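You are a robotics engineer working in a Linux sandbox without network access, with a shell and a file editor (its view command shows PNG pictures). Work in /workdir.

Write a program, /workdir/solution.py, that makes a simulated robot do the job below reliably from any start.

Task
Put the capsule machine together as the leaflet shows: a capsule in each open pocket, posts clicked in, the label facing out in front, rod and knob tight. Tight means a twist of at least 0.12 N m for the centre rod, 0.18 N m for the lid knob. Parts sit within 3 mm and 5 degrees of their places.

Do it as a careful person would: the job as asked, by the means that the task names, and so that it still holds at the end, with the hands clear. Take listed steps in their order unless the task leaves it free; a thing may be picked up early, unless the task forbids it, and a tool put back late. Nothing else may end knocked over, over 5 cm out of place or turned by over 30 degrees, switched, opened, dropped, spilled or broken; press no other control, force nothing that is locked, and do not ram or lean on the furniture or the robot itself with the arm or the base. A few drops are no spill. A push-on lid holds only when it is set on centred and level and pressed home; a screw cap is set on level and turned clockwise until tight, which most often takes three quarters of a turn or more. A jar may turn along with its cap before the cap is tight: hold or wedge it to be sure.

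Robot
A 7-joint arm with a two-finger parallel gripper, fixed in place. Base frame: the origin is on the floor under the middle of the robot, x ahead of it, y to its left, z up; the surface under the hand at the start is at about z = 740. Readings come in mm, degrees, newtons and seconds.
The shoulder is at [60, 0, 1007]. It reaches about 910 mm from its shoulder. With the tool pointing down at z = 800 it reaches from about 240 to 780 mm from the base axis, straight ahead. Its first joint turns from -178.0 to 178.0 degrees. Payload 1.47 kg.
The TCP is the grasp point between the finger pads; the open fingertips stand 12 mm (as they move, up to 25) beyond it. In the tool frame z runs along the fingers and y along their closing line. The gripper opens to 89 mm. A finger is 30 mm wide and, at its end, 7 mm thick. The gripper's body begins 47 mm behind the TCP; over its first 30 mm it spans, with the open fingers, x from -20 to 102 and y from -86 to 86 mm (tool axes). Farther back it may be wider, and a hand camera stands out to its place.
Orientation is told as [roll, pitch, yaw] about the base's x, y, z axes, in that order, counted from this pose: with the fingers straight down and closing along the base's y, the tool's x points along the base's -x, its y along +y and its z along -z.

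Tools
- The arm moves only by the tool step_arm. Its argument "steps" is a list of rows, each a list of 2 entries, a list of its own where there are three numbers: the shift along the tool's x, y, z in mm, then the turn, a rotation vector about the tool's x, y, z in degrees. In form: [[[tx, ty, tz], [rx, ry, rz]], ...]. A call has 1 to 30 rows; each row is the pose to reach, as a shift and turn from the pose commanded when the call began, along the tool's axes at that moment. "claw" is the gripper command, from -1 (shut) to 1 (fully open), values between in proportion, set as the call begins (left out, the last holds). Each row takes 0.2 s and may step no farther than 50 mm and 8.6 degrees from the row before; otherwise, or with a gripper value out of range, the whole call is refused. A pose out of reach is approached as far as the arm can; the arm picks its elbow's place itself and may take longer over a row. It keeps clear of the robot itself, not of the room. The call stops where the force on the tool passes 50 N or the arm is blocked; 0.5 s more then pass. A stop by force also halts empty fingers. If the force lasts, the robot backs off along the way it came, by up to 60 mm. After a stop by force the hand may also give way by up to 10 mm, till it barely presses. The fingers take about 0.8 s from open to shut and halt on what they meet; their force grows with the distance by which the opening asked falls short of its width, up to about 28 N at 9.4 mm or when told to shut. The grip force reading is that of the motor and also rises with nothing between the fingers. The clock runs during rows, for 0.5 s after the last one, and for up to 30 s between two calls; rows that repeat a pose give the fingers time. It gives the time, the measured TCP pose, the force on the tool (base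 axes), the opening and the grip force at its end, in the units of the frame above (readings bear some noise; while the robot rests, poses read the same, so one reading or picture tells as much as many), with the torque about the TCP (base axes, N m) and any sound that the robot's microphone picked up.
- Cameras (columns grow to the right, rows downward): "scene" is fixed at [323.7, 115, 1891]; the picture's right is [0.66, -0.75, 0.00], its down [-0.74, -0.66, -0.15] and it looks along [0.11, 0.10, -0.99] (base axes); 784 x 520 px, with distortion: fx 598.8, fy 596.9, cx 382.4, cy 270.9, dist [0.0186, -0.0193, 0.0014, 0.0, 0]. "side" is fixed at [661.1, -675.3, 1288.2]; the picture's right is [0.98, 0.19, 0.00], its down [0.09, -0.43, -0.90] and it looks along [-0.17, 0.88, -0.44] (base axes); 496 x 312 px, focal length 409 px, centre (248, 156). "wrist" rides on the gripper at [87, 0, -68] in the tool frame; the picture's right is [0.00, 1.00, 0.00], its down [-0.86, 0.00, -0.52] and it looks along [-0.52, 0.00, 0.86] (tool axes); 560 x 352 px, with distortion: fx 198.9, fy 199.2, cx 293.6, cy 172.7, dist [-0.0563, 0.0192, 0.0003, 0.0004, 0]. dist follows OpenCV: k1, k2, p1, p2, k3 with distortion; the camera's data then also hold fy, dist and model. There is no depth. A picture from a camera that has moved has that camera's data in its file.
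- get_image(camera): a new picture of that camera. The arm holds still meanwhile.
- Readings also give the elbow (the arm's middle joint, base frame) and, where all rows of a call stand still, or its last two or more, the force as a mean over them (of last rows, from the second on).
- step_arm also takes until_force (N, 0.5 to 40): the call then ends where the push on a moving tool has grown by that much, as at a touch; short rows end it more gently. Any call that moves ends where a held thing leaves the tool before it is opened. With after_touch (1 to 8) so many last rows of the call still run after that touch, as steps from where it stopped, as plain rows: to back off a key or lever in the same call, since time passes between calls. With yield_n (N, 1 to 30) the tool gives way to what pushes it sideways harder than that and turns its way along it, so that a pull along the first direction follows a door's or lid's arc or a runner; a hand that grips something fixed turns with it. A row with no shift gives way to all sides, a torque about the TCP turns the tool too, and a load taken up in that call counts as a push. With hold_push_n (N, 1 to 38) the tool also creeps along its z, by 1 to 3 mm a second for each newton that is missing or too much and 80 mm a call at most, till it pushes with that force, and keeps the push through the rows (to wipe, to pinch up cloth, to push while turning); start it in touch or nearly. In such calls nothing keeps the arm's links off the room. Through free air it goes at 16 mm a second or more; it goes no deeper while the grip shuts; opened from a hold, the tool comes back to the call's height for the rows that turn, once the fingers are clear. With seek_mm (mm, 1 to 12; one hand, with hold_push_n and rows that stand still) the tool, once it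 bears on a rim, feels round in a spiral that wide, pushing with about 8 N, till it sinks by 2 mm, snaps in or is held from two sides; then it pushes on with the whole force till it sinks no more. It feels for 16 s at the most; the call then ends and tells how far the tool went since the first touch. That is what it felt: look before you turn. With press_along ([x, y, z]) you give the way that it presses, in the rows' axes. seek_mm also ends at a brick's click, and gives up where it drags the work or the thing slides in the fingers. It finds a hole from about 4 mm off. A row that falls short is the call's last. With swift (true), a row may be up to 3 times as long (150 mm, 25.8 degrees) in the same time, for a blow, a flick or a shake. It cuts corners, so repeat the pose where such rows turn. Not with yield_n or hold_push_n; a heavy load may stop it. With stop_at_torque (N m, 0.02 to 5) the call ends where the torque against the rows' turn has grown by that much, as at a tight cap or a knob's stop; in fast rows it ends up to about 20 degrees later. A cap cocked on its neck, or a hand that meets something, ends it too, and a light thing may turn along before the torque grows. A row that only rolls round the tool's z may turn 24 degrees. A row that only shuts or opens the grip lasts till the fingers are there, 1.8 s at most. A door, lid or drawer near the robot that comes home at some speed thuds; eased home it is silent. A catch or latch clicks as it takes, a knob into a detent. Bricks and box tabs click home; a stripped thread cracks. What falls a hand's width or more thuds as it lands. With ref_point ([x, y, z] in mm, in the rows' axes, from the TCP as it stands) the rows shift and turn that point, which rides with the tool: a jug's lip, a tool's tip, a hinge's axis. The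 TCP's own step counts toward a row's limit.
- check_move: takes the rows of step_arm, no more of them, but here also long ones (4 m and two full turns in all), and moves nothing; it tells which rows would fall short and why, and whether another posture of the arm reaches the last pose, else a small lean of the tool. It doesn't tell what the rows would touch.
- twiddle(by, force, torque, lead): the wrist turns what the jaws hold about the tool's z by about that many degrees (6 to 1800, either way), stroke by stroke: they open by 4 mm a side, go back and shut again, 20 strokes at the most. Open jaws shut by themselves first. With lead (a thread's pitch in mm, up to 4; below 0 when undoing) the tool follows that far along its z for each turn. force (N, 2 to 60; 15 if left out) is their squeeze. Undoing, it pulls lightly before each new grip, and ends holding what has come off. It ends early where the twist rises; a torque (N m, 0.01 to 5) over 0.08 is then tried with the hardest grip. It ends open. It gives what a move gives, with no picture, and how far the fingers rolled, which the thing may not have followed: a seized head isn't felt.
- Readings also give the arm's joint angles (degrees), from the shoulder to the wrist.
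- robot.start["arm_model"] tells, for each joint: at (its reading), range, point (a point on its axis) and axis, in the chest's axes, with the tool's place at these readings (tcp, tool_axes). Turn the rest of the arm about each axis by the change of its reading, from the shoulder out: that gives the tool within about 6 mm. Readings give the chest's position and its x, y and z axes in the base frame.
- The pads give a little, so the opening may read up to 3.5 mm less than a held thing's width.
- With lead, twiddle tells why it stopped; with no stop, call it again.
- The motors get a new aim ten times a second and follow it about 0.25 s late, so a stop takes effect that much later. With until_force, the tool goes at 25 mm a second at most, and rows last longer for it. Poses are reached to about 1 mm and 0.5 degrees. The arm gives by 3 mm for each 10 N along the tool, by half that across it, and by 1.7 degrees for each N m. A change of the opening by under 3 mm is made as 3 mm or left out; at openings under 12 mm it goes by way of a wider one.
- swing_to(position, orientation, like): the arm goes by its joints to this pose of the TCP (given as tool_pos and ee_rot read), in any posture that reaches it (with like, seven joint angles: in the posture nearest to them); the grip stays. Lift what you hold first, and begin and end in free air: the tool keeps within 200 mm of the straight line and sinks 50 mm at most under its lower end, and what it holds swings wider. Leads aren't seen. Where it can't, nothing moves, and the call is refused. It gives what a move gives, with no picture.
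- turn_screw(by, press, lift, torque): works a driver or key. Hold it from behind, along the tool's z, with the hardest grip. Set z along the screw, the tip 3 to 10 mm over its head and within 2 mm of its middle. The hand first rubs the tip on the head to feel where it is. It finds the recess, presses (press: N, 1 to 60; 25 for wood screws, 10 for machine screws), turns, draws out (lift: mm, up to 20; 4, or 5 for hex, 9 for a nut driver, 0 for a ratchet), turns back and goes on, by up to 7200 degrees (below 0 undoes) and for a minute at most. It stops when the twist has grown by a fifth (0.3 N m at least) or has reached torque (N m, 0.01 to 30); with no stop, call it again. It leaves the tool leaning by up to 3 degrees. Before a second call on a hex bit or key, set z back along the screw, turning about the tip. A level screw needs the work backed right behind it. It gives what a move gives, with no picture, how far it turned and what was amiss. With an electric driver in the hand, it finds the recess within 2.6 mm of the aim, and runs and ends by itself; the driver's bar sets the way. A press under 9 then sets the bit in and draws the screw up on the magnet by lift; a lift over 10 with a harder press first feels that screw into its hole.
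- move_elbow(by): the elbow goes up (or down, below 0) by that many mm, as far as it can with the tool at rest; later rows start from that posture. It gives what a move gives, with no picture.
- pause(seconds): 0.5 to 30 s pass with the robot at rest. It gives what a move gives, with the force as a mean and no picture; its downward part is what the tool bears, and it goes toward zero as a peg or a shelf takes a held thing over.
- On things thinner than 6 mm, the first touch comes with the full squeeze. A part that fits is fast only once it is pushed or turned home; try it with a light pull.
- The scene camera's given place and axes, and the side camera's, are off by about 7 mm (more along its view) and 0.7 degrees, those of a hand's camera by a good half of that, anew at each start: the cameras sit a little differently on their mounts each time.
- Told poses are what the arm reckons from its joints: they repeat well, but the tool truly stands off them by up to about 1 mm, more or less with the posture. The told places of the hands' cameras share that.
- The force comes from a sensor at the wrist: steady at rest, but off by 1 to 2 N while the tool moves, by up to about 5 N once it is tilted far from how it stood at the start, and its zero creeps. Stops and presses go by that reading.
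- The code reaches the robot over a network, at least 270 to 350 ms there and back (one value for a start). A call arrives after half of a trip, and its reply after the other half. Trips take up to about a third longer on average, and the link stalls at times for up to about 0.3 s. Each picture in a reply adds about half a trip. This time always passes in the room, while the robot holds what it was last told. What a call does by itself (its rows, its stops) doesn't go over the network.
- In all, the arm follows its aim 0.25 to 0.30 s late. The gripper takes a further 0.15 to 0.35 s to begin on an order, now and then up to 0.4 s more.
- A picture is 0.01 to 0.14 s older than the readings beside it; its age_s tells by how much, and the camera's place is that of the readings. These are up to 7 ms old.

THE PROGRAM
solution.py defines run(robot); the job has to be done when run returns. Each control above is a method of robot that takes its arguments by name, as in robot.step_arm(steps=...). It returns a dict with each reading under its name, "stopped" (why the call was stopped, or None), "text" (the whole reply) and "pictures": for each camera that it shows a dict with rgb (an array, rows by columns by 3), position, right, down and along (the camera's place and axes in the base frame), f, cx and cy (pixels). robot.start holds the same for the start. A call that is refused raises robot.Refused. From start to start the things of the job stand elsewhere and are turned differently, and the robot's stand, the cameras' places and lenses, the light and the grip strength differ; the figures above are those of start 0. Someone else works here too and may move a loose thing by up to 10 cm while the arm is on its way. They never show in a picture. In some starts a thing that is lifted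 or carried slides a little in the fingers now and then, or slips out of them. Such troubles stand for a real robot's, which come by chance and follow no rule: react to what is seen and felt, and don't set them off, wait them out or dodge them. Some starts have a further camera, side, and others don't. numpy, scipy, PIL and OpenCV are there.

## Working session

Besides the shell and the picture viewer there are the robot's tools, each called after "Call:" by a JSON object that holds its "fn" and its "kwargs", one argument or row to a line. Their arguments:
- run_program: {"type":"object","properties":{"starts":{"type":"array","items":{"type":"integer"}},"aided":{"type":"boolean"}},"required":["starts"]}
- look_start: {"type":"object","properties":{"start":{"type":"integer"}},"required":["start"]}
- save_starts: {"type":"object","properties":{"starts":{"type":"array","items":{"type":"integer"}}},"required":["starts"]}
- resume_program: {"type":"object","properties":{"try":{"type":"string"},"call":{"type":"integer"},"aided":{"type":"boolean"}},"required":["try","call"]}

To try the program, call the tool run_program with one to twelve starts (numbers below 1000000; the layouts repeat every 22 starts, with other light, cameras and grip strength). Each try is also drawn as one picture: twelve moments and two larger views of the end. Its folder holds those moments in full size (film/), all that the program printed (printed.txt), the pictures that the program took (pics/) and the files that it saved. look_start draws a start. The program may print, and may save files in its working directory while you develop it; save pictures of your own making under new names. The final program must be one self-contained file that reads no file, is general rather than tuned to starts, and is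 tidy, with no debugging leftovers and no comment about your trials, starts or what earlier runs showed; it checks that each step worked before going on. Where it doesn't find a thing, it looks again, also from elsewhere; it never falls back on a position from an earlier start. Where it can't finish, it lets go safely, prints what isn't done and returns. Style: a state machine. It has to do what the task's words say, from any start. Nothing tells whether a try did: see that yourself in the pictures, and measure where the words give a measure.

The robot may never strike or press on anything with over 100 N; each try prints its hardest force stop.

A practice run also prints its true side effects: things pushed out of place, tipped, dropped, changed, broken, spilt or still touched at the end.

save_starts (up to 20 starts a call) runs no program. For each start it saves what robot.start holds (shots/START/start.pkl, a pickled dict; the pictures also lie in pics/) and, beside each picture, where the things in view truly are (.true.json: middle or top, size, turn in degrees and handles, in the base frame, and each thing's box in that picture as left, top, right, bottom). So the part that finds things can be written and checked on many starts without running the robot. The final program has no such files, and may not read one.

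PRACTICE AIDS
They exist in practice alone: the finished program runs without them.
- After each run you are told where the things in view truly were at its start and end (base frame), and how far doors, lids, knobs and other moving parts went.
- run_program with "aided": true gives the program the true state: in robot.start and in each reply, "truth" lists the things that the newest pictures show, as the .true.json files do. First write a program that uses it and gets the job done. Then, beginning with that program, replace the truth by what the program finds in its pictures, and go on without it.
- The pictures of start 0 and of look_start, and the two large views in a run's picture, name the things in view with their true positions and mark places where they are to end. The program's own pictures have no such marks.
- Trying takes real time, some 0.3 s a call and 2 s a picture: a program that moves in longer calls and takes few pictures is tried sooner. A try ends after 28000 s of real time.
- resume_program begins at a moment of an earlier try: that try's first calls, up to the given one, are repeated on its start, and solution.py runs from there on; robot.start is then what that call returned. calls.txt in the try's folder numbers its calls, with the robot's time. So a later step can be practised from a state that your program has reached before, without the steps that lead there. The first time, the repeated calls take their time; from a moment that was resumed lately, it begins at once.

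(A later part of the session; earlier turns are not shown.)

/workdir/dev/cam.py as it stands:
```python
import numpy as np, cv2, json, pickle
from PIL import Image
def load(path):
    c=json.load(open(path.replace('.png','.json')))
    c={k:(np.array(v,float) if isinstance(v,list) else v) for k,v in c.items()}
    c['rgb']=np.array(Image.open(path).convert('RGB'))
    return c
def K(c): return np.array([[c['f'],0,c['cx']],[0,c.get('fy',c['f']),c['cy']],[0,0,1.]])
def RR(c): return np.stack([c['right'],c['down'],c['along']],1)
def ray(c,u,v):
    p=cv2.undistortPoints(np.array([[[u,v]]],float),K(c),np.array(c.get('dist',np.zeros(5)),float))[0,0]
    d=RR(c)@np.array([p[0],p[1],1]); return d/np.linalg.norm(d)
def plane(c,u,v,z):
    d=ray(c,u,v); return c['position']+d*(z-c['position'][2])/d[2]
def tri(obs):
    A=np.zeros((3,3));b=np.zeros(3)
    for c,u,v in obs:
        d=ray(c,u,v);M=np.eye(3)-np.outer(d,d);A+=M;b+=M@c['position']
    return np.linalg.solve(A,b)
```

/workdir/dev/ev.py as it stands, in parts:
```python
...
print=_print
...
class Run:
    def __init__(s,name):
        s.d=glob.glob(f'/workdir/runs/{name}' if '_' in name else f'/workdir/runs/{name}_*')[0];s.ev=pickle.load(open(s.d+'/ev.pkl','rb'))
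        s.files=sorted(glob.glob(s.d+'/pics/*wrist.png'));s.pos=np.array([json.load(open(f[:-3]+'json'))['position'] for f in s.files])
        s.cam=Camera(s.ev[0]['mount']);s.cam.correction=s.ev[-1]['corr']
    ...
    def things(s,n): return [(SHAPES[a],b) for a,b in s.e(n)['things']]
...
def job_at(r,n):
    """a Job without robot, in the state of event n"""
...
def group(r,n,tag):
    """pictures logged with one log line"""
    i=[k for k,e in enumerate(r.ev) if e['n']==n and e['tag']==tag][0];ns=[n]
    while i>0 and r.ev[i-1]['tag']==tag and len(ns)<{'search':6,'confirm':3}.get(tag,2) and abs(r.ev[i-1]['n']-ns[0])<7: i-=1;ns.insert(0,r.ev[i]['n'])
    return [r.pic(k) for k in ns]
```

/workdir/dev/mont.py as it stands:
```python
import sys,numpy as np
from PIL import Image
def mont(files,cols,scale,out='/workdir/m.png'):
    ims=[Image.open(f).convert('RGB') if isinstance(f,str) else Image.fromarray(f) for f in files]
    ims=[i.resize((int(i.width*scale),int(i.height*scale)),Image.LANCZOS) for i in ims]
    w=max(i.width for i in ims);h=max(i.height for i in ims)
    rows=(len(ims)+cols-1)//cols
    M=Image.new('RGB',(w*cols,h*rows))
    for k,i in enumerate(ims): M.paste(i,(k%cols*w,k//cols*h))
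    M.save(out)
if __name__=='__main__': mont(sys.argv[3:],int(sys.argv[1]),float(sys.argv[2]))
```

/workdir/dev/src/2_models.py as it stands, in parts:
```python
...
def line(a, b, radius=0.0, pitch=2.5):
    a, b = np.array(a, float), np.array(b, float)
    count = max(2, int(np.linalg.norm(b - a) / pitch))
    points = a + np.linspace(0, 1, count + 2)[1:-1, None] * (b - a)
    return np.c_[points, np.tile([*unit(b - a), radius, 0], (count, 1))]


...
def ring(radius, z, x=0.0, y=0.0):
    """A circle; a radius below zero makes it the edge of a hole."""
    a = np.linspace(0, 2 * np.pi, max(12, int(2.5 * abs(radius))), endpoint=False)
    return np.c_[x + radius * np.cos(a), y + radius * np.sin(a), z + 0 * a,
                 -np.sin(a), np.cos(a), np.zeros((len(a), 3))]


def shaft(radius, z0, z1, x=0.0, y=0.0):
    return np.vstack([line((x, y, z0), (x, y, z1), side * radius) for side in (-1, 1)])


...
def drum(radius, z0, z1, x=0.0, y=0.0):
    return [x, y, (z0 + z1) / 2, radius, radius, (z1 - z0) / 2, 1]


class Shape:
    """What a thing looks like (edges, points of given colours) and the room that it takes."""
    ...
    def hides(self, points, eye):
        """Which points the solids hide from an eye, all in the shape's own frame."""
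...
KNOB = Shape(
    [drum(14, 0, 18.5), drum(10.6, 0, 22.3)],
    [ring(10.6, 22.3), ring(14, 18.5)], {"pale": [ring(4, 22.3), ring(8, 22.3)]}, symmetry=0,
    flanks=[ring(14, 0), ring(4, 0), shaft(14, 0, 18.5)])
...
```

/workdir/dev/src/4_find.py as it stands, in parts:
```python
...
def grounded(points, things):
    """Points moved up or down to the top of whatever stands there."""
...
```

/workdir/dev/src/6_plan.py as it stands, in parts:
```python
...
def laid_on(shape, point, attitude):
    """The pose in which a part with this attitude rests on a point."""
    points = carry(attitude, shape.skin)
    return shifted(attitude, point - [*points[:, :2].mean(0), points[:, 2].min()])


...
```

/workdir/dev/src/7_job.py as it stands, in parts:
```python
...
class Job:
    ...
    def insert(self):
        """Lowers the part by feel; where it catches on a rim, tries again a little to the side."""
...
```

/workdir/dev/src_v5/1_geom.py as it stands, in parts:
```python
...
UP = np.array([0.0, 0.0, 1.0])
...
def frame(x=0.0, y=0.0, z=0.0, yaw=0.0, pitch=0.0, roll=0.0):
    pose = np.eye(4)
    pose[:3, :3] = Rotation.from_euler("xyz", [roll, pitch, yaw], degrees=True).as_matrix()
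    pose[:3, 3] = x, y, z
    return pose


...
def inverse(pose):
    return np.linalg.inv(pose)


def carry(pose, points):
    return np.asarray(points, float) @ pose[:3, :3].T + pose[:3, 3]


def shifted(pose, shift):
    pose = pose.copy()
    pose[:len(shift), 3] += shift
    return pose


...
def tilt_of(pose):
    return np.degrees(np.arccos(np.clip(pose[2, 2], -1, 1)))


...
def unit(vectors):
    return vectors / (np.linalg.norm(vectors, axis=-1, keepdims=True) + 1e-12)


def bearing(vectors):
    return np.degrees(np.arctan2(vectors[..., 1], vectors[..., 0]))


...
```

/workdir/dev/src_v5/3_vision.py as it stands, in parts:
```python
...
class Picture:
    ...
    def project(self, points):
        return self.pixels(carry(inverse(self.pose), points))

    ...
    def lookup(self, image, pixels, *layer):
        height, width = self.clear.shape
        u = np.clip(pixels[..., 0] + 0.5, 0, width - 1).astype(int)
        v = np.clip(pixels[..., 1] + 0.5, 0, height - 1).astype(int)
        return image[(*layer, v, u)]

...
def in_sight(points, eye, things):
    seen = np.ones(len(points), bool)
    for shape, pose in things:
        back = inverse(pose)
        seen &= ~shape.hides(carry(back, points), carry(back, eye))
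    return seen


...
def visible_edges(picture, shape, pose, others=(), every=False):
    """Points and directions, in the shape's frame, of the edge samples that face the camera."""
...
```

View /workdir/m.png

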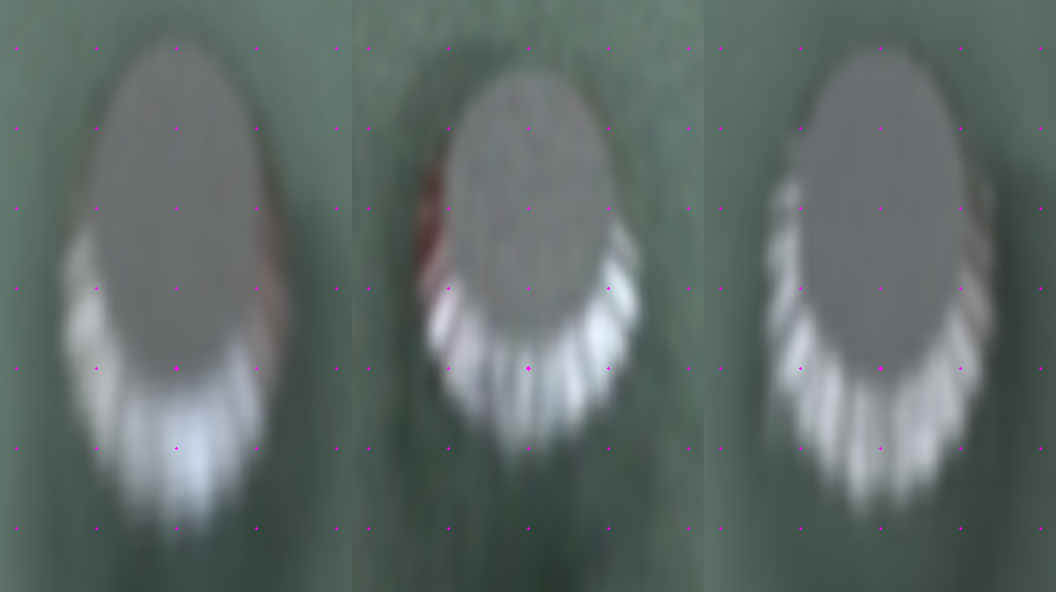

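```bash
cd /workdir && cat > dev/k2.py <<'E'
import sys;sys.path.insert(0,'/workdir/dev')
from ev import *
from scipy.linalg import null_space
def turned(profile):
    side = np.vstack([line((r0,0,z0),(r1,0,z1), pitch=0.7) for (r0,z0),(r1,z1) in zip(profile, profile[1:])])
    turns = np.array([frame(yaw=yaw)[:3,:3] for yaw in range(0,360,3)])
    return np.vstack(side[:, :3] @ turns), np.vstack(np.cross([0,1,0], side[:,3:6]) @ turns)
P,N=turned([(0, 0), (11, 0), (11, 15), (14, 17), (14, 19.5), (10.6, 22.3), (0, 22.3)])
ATT=[frame(),frame(pitch=180),*(frame(yaw=y,pitch=80) for y in range(0,360,6))]
def fit_knob(pictures,ground,mode,lim=0,ims=None):
    middle=ground+12*UP
    poses=[laid_on(KNOB,ground,a) for a in ATT]
    shifts=np.array(list(itertools.product(range(-14,15),range(-14,15),[0])))
    scores=np.zeros((len(poses),len(shifts)));keep=[]
    for picture in pictures:
        ray=unit(middle-picture.pose[:3,3]);axes=null_space([ray]);c=picture.colours
        px=picture.project(middle+np.mgrid[-42:43,-42:43].T@axes.T)
        mask=c['pale'] if mode==0 else (1-(c['green']|c['red']|c['wood']|c['black']))
        seen=picture.lookup(mask&picture.clear,px).astype(np.float32);D=[]
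        for pose,score in zip(poses,scores):
            points,normals=carry(pose,P)-middle,N@pose[:3,:3].T
            order=np.argsort(-points@ray);drawn=np.zeros((45,45),np.float32)
            u,v=np.round(points[order]@axes+22).astype(int).T
            drawn[v,u]=(ray[2]-2*(normals@ray)*normals[:,2]>lim)[order]
            u,v=np.round(shifts@axes+20).astype(int).T
            score+=cv2.matchTemplate(seen,cv2.GaussianBlur(drawn,(0,0),1),cv2.TM_CCORR_NORMED)[v,u]/len(pictures);D.append(drawn)
        keep.append((picture.lookup(picture.rgb,px),seen,D,axes))
    k,i=np.unravel_index(scores.argmax(),scores.shape)
    if ims is not None:
        row=[]
        for rgb,seen,D,axes in keep:
            u,v=np.round(shifts[i]@axes+20).astype(int);d=np.zeros_like(seen);d[v:v+45,u:u+45]=D[k]
            row+=[np.clip(rgb*125,0,255),np.dstack([seen,d,d])*255]
        while len(row)<6: row.append(row[0]*0)
        ims.append(np.hstack(row).astype(np.uint8))
    b=scores.max(1);far=[j for j in range(len(ATT)) if ATT[j][:3,2]@ATT[k][:3,2]<.8]
    return shifted(poses[k],shifts[i]),scores.max(),b[far].max()
KNOB.__init__([drum(11,0,22.3),drum(14,16.5,20)],[ring(10.6, 22.3), ring(14, 18.5)]);vars(KNOB).pop('skin',None)
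CASES=[('032_start115',[993,1047,1106,1136,1188]),('032_start125',[1354,1380,1409,1436,1470]),('030_start41',[805,851,966]),('032_start121',[1122,1166]),('032_start124',[1230])]
if __name__=='__main__':
  ims=[]
  for s,ns in CASES:
    r=Run(s)
    for n in ns:
        e=[e for e in r.ev if e['n']==n and e['tag']=='confirm'][-1];pics=group(r,n,'confirm')
        m=carry(e['fits'][0][1],KNOB.middle);j=job_at(r,n);g=grounded([m],j.scene.things(j.part))[0]
        out=[fit_knob(pics,g,mode,lim,ims if (mode,lim)==(1,-.2) else None) for mode,lim in ((0,0),(1,0),(1,-.2))]
        print(s[-3:],n,*[f'| {carry(p,KNOB.middle).round()} {bearing(p[:3,2]):.0f} {tilt_of(p):.0f} {q:.2f} {q2:.2f}' for p,q,q2 in out])
  if len(ims)%2: ims.append(ims[0]*0)
  cv2.imwrite('m.png',cv2.resize(np.vstack([np.hstack(ims[i:i+2]) for i in range(0,len(ims),2)])[...,::-1],None,fx=1.5,fy=1.5,interpolation=0))
E
time python3 dev/k2.py
```

```text
115 993 | [ 404. -282.  753.] -168 80 0.54 0.54 | [ 406. -278.  751.] 0 0 0.58 0.55 | [ 405. -278.  751.] 0 0 0.58 0.57
115 1047 | [ 404. -278.  751.] 0 0 0.82 0.79 | [ 404. -278.  751.] 0 0 0.86 0.81 | [ 404. -278.  751.] 0 0 0.86 0.84
115 1106 | [ 926. -416.  751.] 0 0 0.59 0.57 | [ 926. -416.  751.] 0 0 0.59 0.57 | [ 926. -417.  751.] 0 0 0.62 0.57
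115 1136 | [ 684. -324.  751.] 0 180 0.62 0.61 | [ 684. -322.  751.] 0 180 0.62 0.61 | [ 684. -322.  751.] 0 180 0.62 0.62
115 1188 | [516. 535. 751.] 0 180 0.56 0.55 | [508. 535. 751.] 0 180 0.56 0.56 | [508. 535. 751.] 0 180 0.56 0.56
125 1354 | [755. 692. 751.] 0 0 0.59 0.57 | [755. 692. 751.] 0 0 0.59 0.57 | [754. 692. 751.] 0 0 0.62 0.59
125 1380 | [741. 387. 751.] 0 0 0.54 0.53 | [746. 387. 751.] 0 0 0.61 0.60 | [746. 387. 751.] 0 0 0.61 0.60
125 1409 | [588.  35. 751.] 0 0 0.91 0.83 | [588.  34. 751.] 0 0 0.90 0.83 | [588.  34. 751.] 0 0 0.90 0.87
125 1436 | [588.  32. 751.] 0 0 0.90 0.83 | [588.  32. 751.] 0 0 0.89 0.84 | [589.  32. 751.] 0 0 0.90 0.87
125 1470 | [589.  29. 751.] 0 0 0.91 0.86 | [589.  29. 751.] 0 0 0.90 0.86 | [589.  29. 751.] 0 0 0.90 0.89
t41 805 | [656. 281. 753.] -126 80 0.83 0.81 | [655. 281. 753.] -120 80 0.81 0.77 | [655. 281. 753.] -120 80 0.80 0.80
t41 851 | [657. 280. 753.] -120 80 0.56 0.55 | [656. 281. 753.] -120 80 0.53 0.52 | [657. 284. 753.] 54 80 0.53 0.53
t41 966 | [657. 280. 753.] -120 80 0.57 0.56 | [655. 282. 753.] -120 80 0.53 0.53 | [658. 286. 753.] 48 80 0.55 0.54
121 1122 | [587.  36. 751.] 0 0 0.93 0.92 | [587.  36. 751.] 0 0 0.94 0.92 | [587.  36. 751.] 0 0 0.94 0.92
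121 1166 | [548. 322. 959.] 0 0 0.79 0.74 | [548. 322. 959.] 0 0 0.77 0.72 | [548. 322. 959.] 0 0 0.81 0.72
124 1230 | [ 416. -320.  955.] 0 0 0.93 0.87 | [ 416. -319.  955.] 0 0 0.90 0.86 | [ 416. -319.  955.] 0 0 0.90 0.86
real	0m15.751s
user	0m15.423s
sys	0m0.180s
```

View /workdir/m.png

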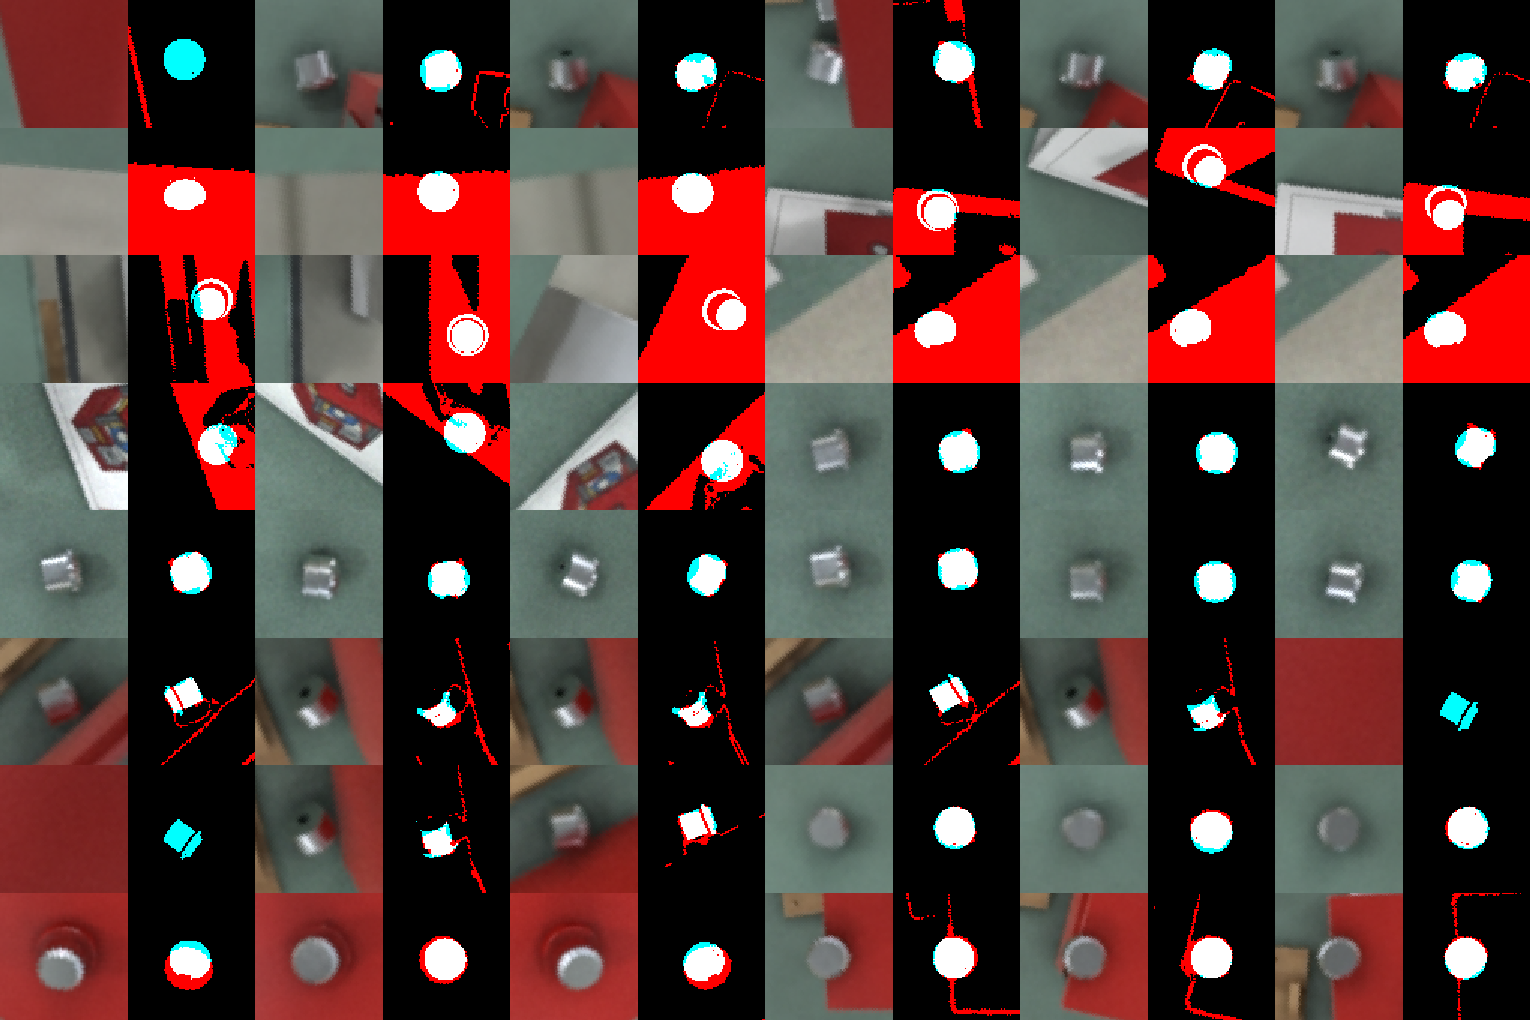

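```bash
cd /workdir && cat > dev/k2.py <<'E'
import sys;sys.path.insert(0,'/workdir/dev')
from ev import *
from scipy.linalg import null_space
def turned(profile):
    side = np.vstack([line((r0,0,z0),(r1,0,z1), pitch=0.6) for (r0,z0),(r1,z1) in zip(profile, profile[1:])])
    turns = np.array([frame(yaw=yaw)[:3,:3] for yaw in range(0,360,3)])
    return np.vstack(side[:, :3] @ turns), np.vstack(np.cross([0,1,0], side[:,3:6]) @ turns)
P,N=turned([(0, 0), (11, 0), (11, 15.5), (14, 15.5), (14, 19), (10.6, 22.3), (0, 22.3)])
HOLE=(np.linalg.norm(P,axis=1)<3.7)
ATT=[frame(),frame(pitch=180),*(frame(yaw=y,pitch=79) for y in range(0,360,6))]
def fit_knob(pictures,ground,mode,lim=-.1,ims=None):
    middle=ground+12*UP
    poses=[laid_on(KNOB,ground,a) for a in ATT]
    shifts=np.array(list(itertools.product(range(-16,17),range(-16,17),[0])))
    scores=np.zeros((len(poses),len(shifts)));keep=[]
    facets=2+np.unique(np.round(mode[0]*N),axis=0,return_inverse=True)[1].ravel()
    for picture in pictures:
        ray=unit(middle-picture.pose[:3,3]);axes=null_space([ray]);c=picture.colours
        px=picture.project(middle+np.mgrid[-43:44,-43:44].T@axes.T)
        seen=picture.lookup((c['pale']&picture.clear)*(np.minimum(picture.rgb[...,1],mode[1])-mode[2]),px).astype(np.float32);D=[]
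        power=cv2.matchTemplate(seen**2,np.ones((41,41),np.float32),cv2.TM_CCORR)+5
        for pose,score in zip(poses,scores):
            points,normals=carry(pose,P)-middle,N@pose[:3,:3].T
            order=np.argsort(-points@ray);drawn=np.zeros((41,41),int)
            u,v=np.round(points[order]@axes+20).astype(int).T
            drawn[v,u]=(facets*~HOLE*(ray[2]-2*(normals@ray)*normals[:,2]>lim))[order]
            u,v=np.round(shifts@axes+23).astype(int).T
            ex=sum(cv2.matchTemplate(seen,np.float32(drawn==f),cv2.TM_CCORR)**2/((drawn==f).sum()+1) for f in np.unique(drawn)[1:])
            score+=(ex/power)[v,u]/len(pictures);D.append(drawn)
        keep.append((picture.lookup(picture.rgb,px),seen,D,axes))
    k,i=np.unravel_index(scores.argmax(),scores.shape)
    if ims is not None and scores.max()>.5:
        row=[]
        for rgb,seen,D,axes in keep:
            u,v=np.round(shifts[i]@axes+23).astype(int);d=(D[k]>0)*(.5+D[k]%5/10)
            row+=[np.clip(rgb*125,0,255)[v:v+41,u:u+41],np.dstack([seen[v:v+41,u:u+41]>0,d,d])*255]
        while len(row)<6: row.append(row[0]*0)
        ims.append(np.hstack(row).astype(np.uint8))
    b=scores.max(1);far=[j for j in range(len(ATT)) if ATT[j][:3,2]@ATT[k][:3,2]<.8];j=far[b[far].argmax()]
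    return shifted(poses[k],shifts[i]),scores.max(),f'{b[j]:.2f}({j if j<2 else 6*(j-2)})'
KNOB.__init__([drum(11,0,22.3),drum(14,15.5,19)],[ring(10.6, 22.3), ring(14, 18.5)]);vars(KNOB).pop('skin',None)
CASES=[('032_start115',[993,1047,1106,1136,1188]),('032_start125',[1354,1380,1409,1436,1470]),('030_start41',[805,851,966]),('032_start121',[1122,1166]),('032_start124',[1230])]
if __name__=='__main__':
  ims=[];M=[(5,3,0),(5,1.6,.4),(3,1.6,.4)]
  for s,ns in CASES:
    r=Run(s)
    for n in ns:
        e=[e for e in r.ev if e['n']==n and e['tag']=='confirm'][-1];pics=group(r,n,'confirm')
        m=carry(e['fits'][0][1],KNOB.middle);j=job_at(r,n);g=grounded([m],j.scene.things(j.part))[0]
        pics=[p for p in pics if in_sight(np.array([g+20*UP]),p.pose[:3,3],j.scene.things(j.part))[0]] or pics
        out=[fit_knob(pics,g,mode,-.1,ims if mode==M[1] else None) for mode in M]
        print(s[-3:],n,*[f'| {carry(p,KNOB.middle).round()[:2]} {bearing(p[:3,2])%360:.0f} {tilt_of(p):.0f} {q:.2f} {q2}' for p,q,q2 in out])
  if len(ims)%2: ims.append(ims[0]*0)
  cv2.imwrite('m.png',cv2.resize(np.vstack([np.hstack(ims[i:i+2]) for i in range(0,len(ims),2)])[...,::-1],None,fx=3,fy=3,interpolation=0))
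E
time python3 dev/k2.py
```

```text
115 993 | [ 405. -278.] 0 0 0.71 0.69(180) | [ 403. -279.] 180 79 0.68 0.68(0) | [ 403. -279.] 180 79 0.68 0.68(0)
115 1047 | [ 402. -278.] 0 0 0.69 0.64(186) | [ 402. -278.] 0 0 0.67 0.63(186) | [ 402. -278.] 0 0 0.66 0.64(186)
115 1106 | [ 923. -415.] 0 0 0.37 0.32(150) | [ 923. -416.] 0 0 0.37 0.33(150) | [ 923. -416.] 0 0 0.37 0.33(150)
115 1136 | [ 683. -324.] 0 0 0.41 0.37(102) | [ 684. -324.] 0 0 0.42 0.36(102) | [ 684. -324.] 0 0 0.43 0.36(90)
115 1188 | [526. 537.] 0 0 0.34 0.28(1) | [526. 537.] 0 0 0.34 0.28(348) | [526. 537.] 0 0 0.34 0.28(330)
125 1354 | [755. 691.] 0 0 0.37 0.34(228) | [755. 691.] 0 0 0.36 0.34(228) | [755. 691.] 0 0 0.36 0.34(228)
125 1380 | [738. 379.] 306 79 0.38 0.34(0) | [738. 379.] 306 79 0.39 0.35(138) | [737. 379.] 306 79 0.38 0.35(132)
125 1409 | [588.  34.] 0 0 0.79 0.67(180) | [588.  34.] 0 0 0.77 0.66(180) | [588.  34.] 0 0 0.77 0.67(180)
125 1436 | [588.  32.] 0 0 0.77 0.66(186) | [588.  32.] 0 0 0.74 0.65(186) | [588.  32.] 0 0 0.73 0.66(186)
125 1470 | [588.  29.] 0 0 0.81 0.70(180) | [588.  29.] 0 0 0.79 0.69(180) | [588.  29.] 0 0 0.78 0.70(180)
t41 805 | [656. 280.] 234 79 0.79 0.72(66) | [656. 280.] 234 79 0.79 0.70(72) | [656. 280.] 234 79 0.78 0.69(66)
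t41 851 | [655. 281.] 234 79 0.79 0.75(72) | [655. 281.] 234 79 0.78 0.74(72) | [656. 279.] 246 79 0.76 0.73(72)
t41 966 | [656. 281.] 240 79 0.79 0.74(48) | [656. 281.] 240 79 0.80 0.73(66) | [656. 281.] 240 79 0.79 0.72(54)
121 1122 | [588.  36.] 0 0 0.85 0.65(1) | [588.  35.] 0 0 0.85 0.62(1) | [588.  35.] 0 0 0.85 0.62(1)
121 1166 | [548. 321.] 0 0 0.68 0.56(258) | [548. 321.] 0 0 0.68 0.56(258) | [548. 321.] 0 0 0.68 0.57(210)
124 1230 | [ 416. -319.] 0 0 0.83 0.60(96) | [ 416. -319.] 0 0 0.81 0.57(204) | [ 416. -319.] 0 0 0.81 0.58(204)
real	0m30.079s
user	0m29.881s
sys	0m0.177s
```

```bash
cd /workdir && cat > dev/k3.py <<'E'
import sys;sys.path.insert(0,'/workdir/dev')
from k2 import *
r=Run('032_start125');ims=[]
pose=laid_on(KNOB,np.array([587.5,32,740]),frame(yaw=186,pitch=79))
S=Shape(KNOB.solids,[ring(11,0),ring(3.7,0),ring(11,15.5),ring(14,15.5),ring(14,19),ring(10.6,22.3),shaft(11,0,15.5)])
pics=group(r,1436,'confirm')+[r.pic(1440),r.pic(1444)]
for p in pics:
    m=carry(pose,KNOB.middle);ray=unit(m-p.pose[:3,3]);x=unit(np.cross(ray,[0,1,0]));y=np.cross(ray,x);k=9
    px=p.project(m+np.mgrid[-20:20:1/k,-20:20:1/k].T@np.array([x,y])).astype(np.float32)
    im=np.clip(cv2.remap(p.rgb,px[...,0].copy(),px[...,1].copy(),cv2.INTER_CUBIC)*150,0,255).astype(np.uint8)
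    for q in carry(pose,visible_edges(p,S,pose)[0]):
        d=q-p.pose[:3,3];q=p.pose[:3,3]+d*((m-p.pose[:3,3])@ray)/(d@ray)
        cv2.circle(im,(int(((q-m)@x+20)*k),int(((q-m)@y+20)*k)),1,(255,0,0),-1)
    ims.append(im);print(ray,np.linalg.norm(m-p.pose[:3,3]))
ims.append(ims[0]*0)
cv2.imwrite('m.png',np.vstack([np.hstack(ims[:3]),np.hstack(ims[3:])])[...,::-1])
E
python3 dev/k3.py
```

```text
[ 0.02 -0.16 -0.99] 197.70157962137142
[-0.39  0.1  -0.91] 197.14354867590967
[ 0.06  0.4  -0.91] 197.09271844505713
[-0.01 -0.41 -0.91] 169.53983850979378
[ 0.41 -0.14 -0.9 ] 172.0904330482973
```

View /workdir/m.png

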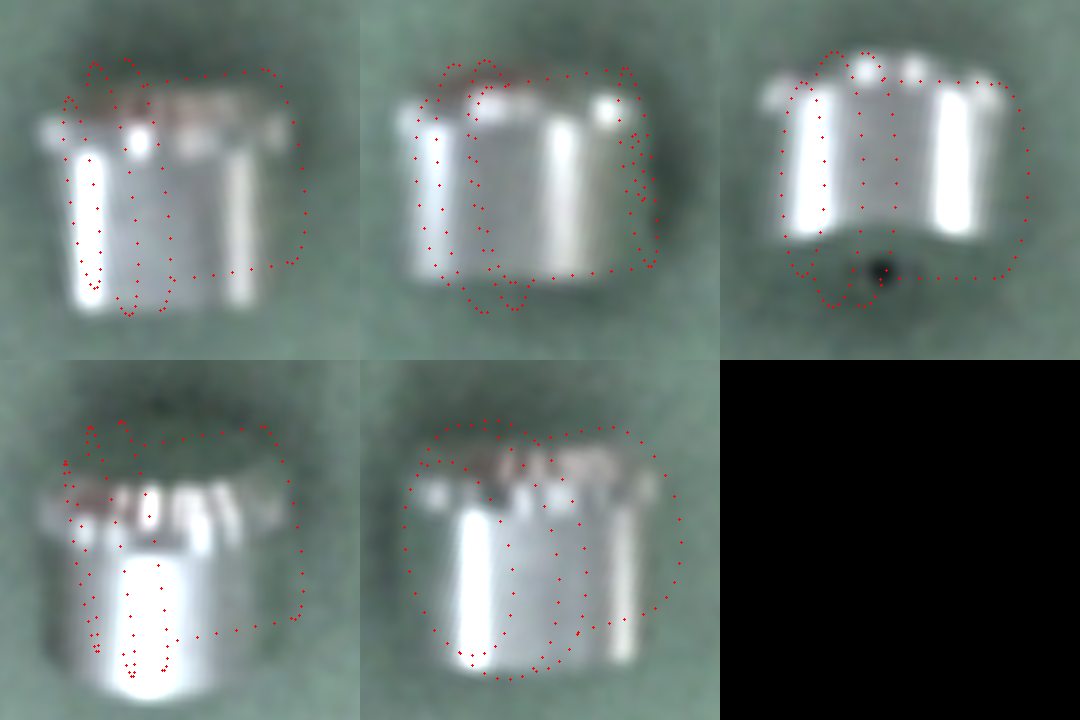

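```bash
cd /workdir && cat > dev/k4.py <<'E'
import sys;sys.path.insert(0,'/workdir/dev')
import k2
from k2 import *
r=Run('032_start125');ims=[]
pics=group(r,1436,'confirm')
for y in (90,180,270):
    k2.ATT[:]=[frame(pitch=180),frame(yaw=y,pitch=79)]
    print(y,fit_knob(pics,np.array([588,32,740.]),(5,1.6,.4),-.1,ims)[1:])
cv2.imwrite('m.png',cv2.resize(np.vstack(ims)[...,::-1],None,fx=4,fy=4,interpolation=0))
E
python3 dev/k4.py
```

```text
90 (np.float64(0.5926504990303623), '0.50(0)')
180 (np.float64(0.6552621076397841), '0.50(0)')
270 (np.float64(0.6069108431846018), '0.50(0)')
```

View /workdir/m.png

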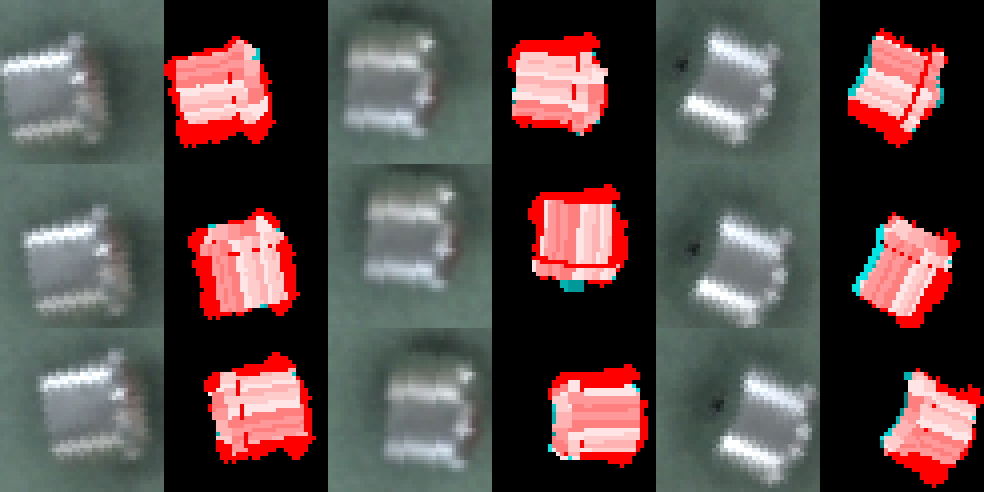

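```bash
cd /workdir && sed -i 's/(11, 15.5), (14, 15.5), (14, 19)/(11, 16.5), (14, 16.5), (14, 19.3)/; s/<3.7)/<2)/; s/M=\[(5,3,0),(5,1.6,.4),(3,1.6,.4)\]/M=[(5,2,.5,-.6),(5,2,.5,-1.1),(4,2,.8,-.7)]/; s/mode,-.1,ims if/mode,mode[3],ims if/' dev/k2.py && python3 dev/k2.py
```

```text
115 993 | [ 406. -278.] 18 79 0.74 0.73(198) | [ 407. -277.] 18 79 0.77 0.76(186) | [ 400. -280.] 204 79 0.60 0.58(18)
115 1047 | [ 401. -278.] 192 79 0.69 0.67(12) | [ 401. -278.] 192 79 0.73 0.72(18) | [ 400. -278.] 198 79 0.60 0.58(12)
115 1106 | [ 923. -417.] 174 79 0.44 0.43(0) | [ 930. -418.] 174 79 0.50 0.48(132) | [ 923. -417.] 174 79 0.43 0.41(0)
115 1136 | [ 685. -327.] 0 0 0.45 0.41(168) | [ 686. -325.] 186 79 0.53 0.52(1) | [ 685. -327.] 0 0 0.46 0.46(174)
115 1188 | [535. 537.] 0 0 0.37 0.33(354) | [538. 538.] 192 79 0.41 0.40(0) | [500. 514.] 330 79 0.25 0.25(192)
125 1354 | [749. 693.] 0 0 0.42 0.40(210) | [740. 716.] 210 79 0.48 0.46(168) | [744. 713.] 210 79 0.44 0.41(0)
125 1380 | [734. 379.] 300 79 0.43 0.38(138) | [733. 379.] 306 79 0.48 0.42(144) | [730. 383.] 294 79 0.46 0.38(138)
125 1409 | [588.  34.] 0 0 0.80 0.76(84) | [588.  36.] 84 79 0.81 0.80(0) | [588.  35.] 84 79 0.74 0.69(270)
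125 1436 | [590.  31.] 0 0 0.75 0.73(90) | [587.  33.] 90 79 0.78 0.76(0) | [588.  33.] 90 79 0.69 0.67(276)
125 1470 | [588.  32.] 90 79 0.79 0.79(0) | [588.  32.] 90 79 0.83 0.80(0) | [588.  31.] 90 79 0.75 0.71(276)
t41 805 | [656. 280.] 234 79 0.79 0.71(72) | [656. 280.] 234 79 0.79 0.72(72) | [657. 280.] 240 79 0.60 0.51(66)
t41 851 | [655. 281.] 234 79 0.77 0.73(72) | [655. 281.] 234 79 0.78 0.74(72) | [657. 280.] 240 79 0.52 0.47(66)
t41 966 | [656. 281.] 240 79 0.80 0.73(60) | [656. 281.] 240 79 0.80 0.75(60) | [657. 280.] 240 79 0.65 0.59(66)
121 1122 | [588.  35.] 0 0 0.85 0.69(348) | [588.  36.] 0 0 0.87 0.78(336) | [588.  36.] 0 0 0.63 0.51(0)
121 1166 | [548. 321.] 0 0 0.74 0.63(258) | [548. 321.] 0 0 0.74 0.68(258) | [548. 321.] 0 0 0.64 0.61(60)
124 1230 | [ 416. -318.] 0 0 0.82 0.64(54) | [ 416. -318.] 0 0 0.84 0.73(54) | [ 416. -318.] 0 0 0.65 0.47(240)
```

```bash
cd /workdir && cat > dev/k2.py <<'E'
import sys;sys.path.insert(0,'/workdir/dev')
from ev import *
def turned(profile):
    side = np.vstack([line((r0,0,z0),(r1,0,z1), pitch=1.3) for (r0,z0),(r1,z1) in zip(profile, profile[1:])])
    turns = np.array([frame(yaw=yaw)[:3,:3] for yaw in range(0,360,8)])
    points, normals = np.vstack(side[:, :3] @ turns), np.vstack(np.cross([0,1,0], side[:,3:6]) @ turns)
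    facets = np.unique(np.c_[np.round(4*normals), np.linalg.norm(points,axis=1)<2],axis=0,return_inverse=True)[1].ravel()
    return points, normals*1.4*np.radians(8)*np.hypot(*points[:,:2].T)[:,None], np.eye(facets.max()+1)[facets]
P,N,F=turned([(0, 0), (11, 0), (11, 16.5), (14, 16.5), (14, 19.3), (10.6, 22.3), (0, 22.3)])
ATT=[frame(),frame(pitch=180),*(frame(yaw=y,pitch=80) for y in range(0,360,6))]
def fit_knob(pictures,ground,mode):
    poses=[laid_on(KNOB,ground,a) for a in ATT];views=[]
    for picture in pictures:
        c=picture.colours;g=np.minimum(picture.rgb.max(2),mode[1]);eye=picture.pose[:3,3]
        look=np.array([mode[0]*c['pale'],(g-cv2.medianBlur(np.uint8(100*g),mode[2])/100)*(1-(c['red']|c['wood']))])*picture.clear
        disc=np.array([(x,y,0) for x in range(-20,21) for y in range(-20,21) if x*x+y*y<400])
        views.append((picture,look,disc))
    best=[]
    for pose in poses:
        areas=[np.maximum(N@unit(e),0)*~KNOB.hides(P,e) for e in (carry(inverse(pose),p.pose[:3,3]) for p in pictures)]
        for step in (8,5,3,2,1,.5):
            shifts=step*np.array(list(itertools.product((-1,0,1),(-1,0,1),[0])));scores=0
            for (picture,look,disc),area in zip(views,areas):
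                k=area>0
                seen=picture.lookup(look,picture.project(carry(pose,P[k])+shifts[:,None]),slice(None))
                scores=scores+(((seen*area[k])@F[k])**2/(area@F+1)).sum((0,2))
            pose=shifted(pose,shifts[scores.argmax()])
        best.append((scores.max(),pose))
    b=np.array([x[0] for x in best]);k=b.argmax();pose=best[k][1];m=carry(pose,KNOB.middle)
    b/=sum((p.lookup(look,p.project(m+3*UP+disc),slice(None))**2).sum()*unit(p.pose[:3,3]-m)[2]+10 for p,look,disc in views)
    far=[j for j in range(len(ATT)) if ATT[j][:3,2]@ATT[k][:3,2]<.8];j=far[b[far].argmax()]
    return pose,b.max(),f'{b[j]:.2f}({j if j<2 else 6*(j-2)})'
KNOB.__init__([drum(11,0,22.3),drum(14,16.5,19.3)],[ring(10.6, 22.3), ring(14, 18.5)]);vars(KNOB).pop('skin',None)
CASES=[('032_start115',[993,1047,1106,1136,1188]),('032_start125',[1354,1380,1409,1436,1470]),('030_start41',[805,851,966]),('032_start121',[1122,1166]),('032_start124',[1230])]
if __name__=='__main__':
  M=eval(sys.argv[1])
  for s,ns in CASES:
    r=Run(s)
    for n in ns:
        e=[e for e in r.ev if e['n']==n and e['tag']=='confirm'][-1];pics=group(r,n,'confirm')
        m=carry(e['fits'][0][1],KNOB.middle);j=job_at(r,n);g=grounded([m],j.scene.things(j.part))[0]
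        pics=[p for p in pics if in_sight(np.array([g+20*UP]),p.pose[:3,3],j.scene.things(j.part))[0]] or pics
        out=[fit_knob(pics,g,mode) for mode in M]
        print(s[-3:],n,*[f'| {carry(p,KNOB.middle).round()[:2]} {bearing(p[:3,2])%360:.0f} {tilt_of(p):.0f} {q:.2f} {q2}' for p,q,q2 in out])
E
time python3 dev/k2.py "[(.5,2,15),(.3,2,15),(.3,2,7)]"
```

```text
115 993 | [ 406. -277.] 18 80 0.73 0.72(282) | [ 406. -277.] 18 80 0.65 0.63(198) | [ 406. -277.] 18 80 0.63 0.61(294)
115 1047 | [ 404. -277.] 18 80 0.68 0.64(192) | [ 404. -277.] 18 80 0.63 0.59(204) | [ 404. -278.] 18 80 0.60 0.57(198)
115 1106 | [ 949. -432.] 156 80 0.59 0.58(198) | [ 949. -432.] 156 80 0.55 0.54(198) | [ 933. -423.] 156 80 0.55 0.54(198)
115 1136 | [ 690. -327.] 240 80 0.57 0.55(282) | [ 690. -327.] 240 80 0.52 0.51(282) | [ 691. -328.] 234 80 0.52 0.52(276)
115 1188 | [500. 540.] 0 180 0.53 0.52(204) | [500. 540.] 0 180 0.48 0.48(204) | [501. 540.] 0 180 0.51 0.50(204)
125 1354 | [760. 717.] 204 80 0.59 0.58(1) | [768. 719.] 198 80 0.56 0.55(1) | [761. 718.] 204 80 0.56 0.55(1)
125 1380 | [740. 387.] 306 80 0.49 0.46(132) | [751. 373.] 312 80 0.50 0.48(126) | [734. 394.] 324 80 0.42 0.41(282)
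125 1409 | [588.  35.] 84 80 0.78 0.72(264) | [588.  35.] 84 80 0.73 0.64(264) | [588.  35.] 84 80 0.68 0.62(0)
125 1436 | [588.  33.] 90 80 0.74 0.71(270) | [588.  33.] 90 80 0.69 0.63(270) | [588.  33.] 90 80 0.64 0.63(0)
125 1470 | [589.  30.] 90 80 0.81 0.76(276) | [589.  30.] 90 80 0.76 0.69(282) | [589.  30.] 90 80 0.72 0.65(276)
t41 805 | [655. 284.] 228 80 0.70 0.65(66) | [654. 283.] 228 80 0.68 0.66(312) | [656. 283.] 228 80 0.57 0.53(66)
t41 851 | [657. 280.] 234 80 0.76 0.71(54) | [657. 281.] 234 80 0.69 0.63(66) | [656. 281.] 234 80 0.58 0.56(60)
t41 966 | [654. 284.] 228 80 0.72 0.67(54) | [653. 288.] 216 80 0.67 0.63(312) | [656. 284.] 228 80 0.58 0.53(54)
121 1122 | [587.  37.] 0 180 0.83 0.80(0) | [587.  37.] 0 180 0.71 0.70(0) | [587.  37.] 0 180 0.77 0.73(0)
121 1166 | [548. 321.] 0 0 0.69 0.62(240) | [548. 322.] 234 80 0.58 0.57(0) | [548. 321.] 0 0 0.65 0.54(246)
124 1230 | [ 416. -318.] 0 0 0.82 0.77(288) | [ 416. -318.] 0 0 0.74 0.66(276) | [ 416. -318.] 0 0 0.75 0.68(288)
real	1m5.975s
user	1m5.237s
sys	0m0.335s
```

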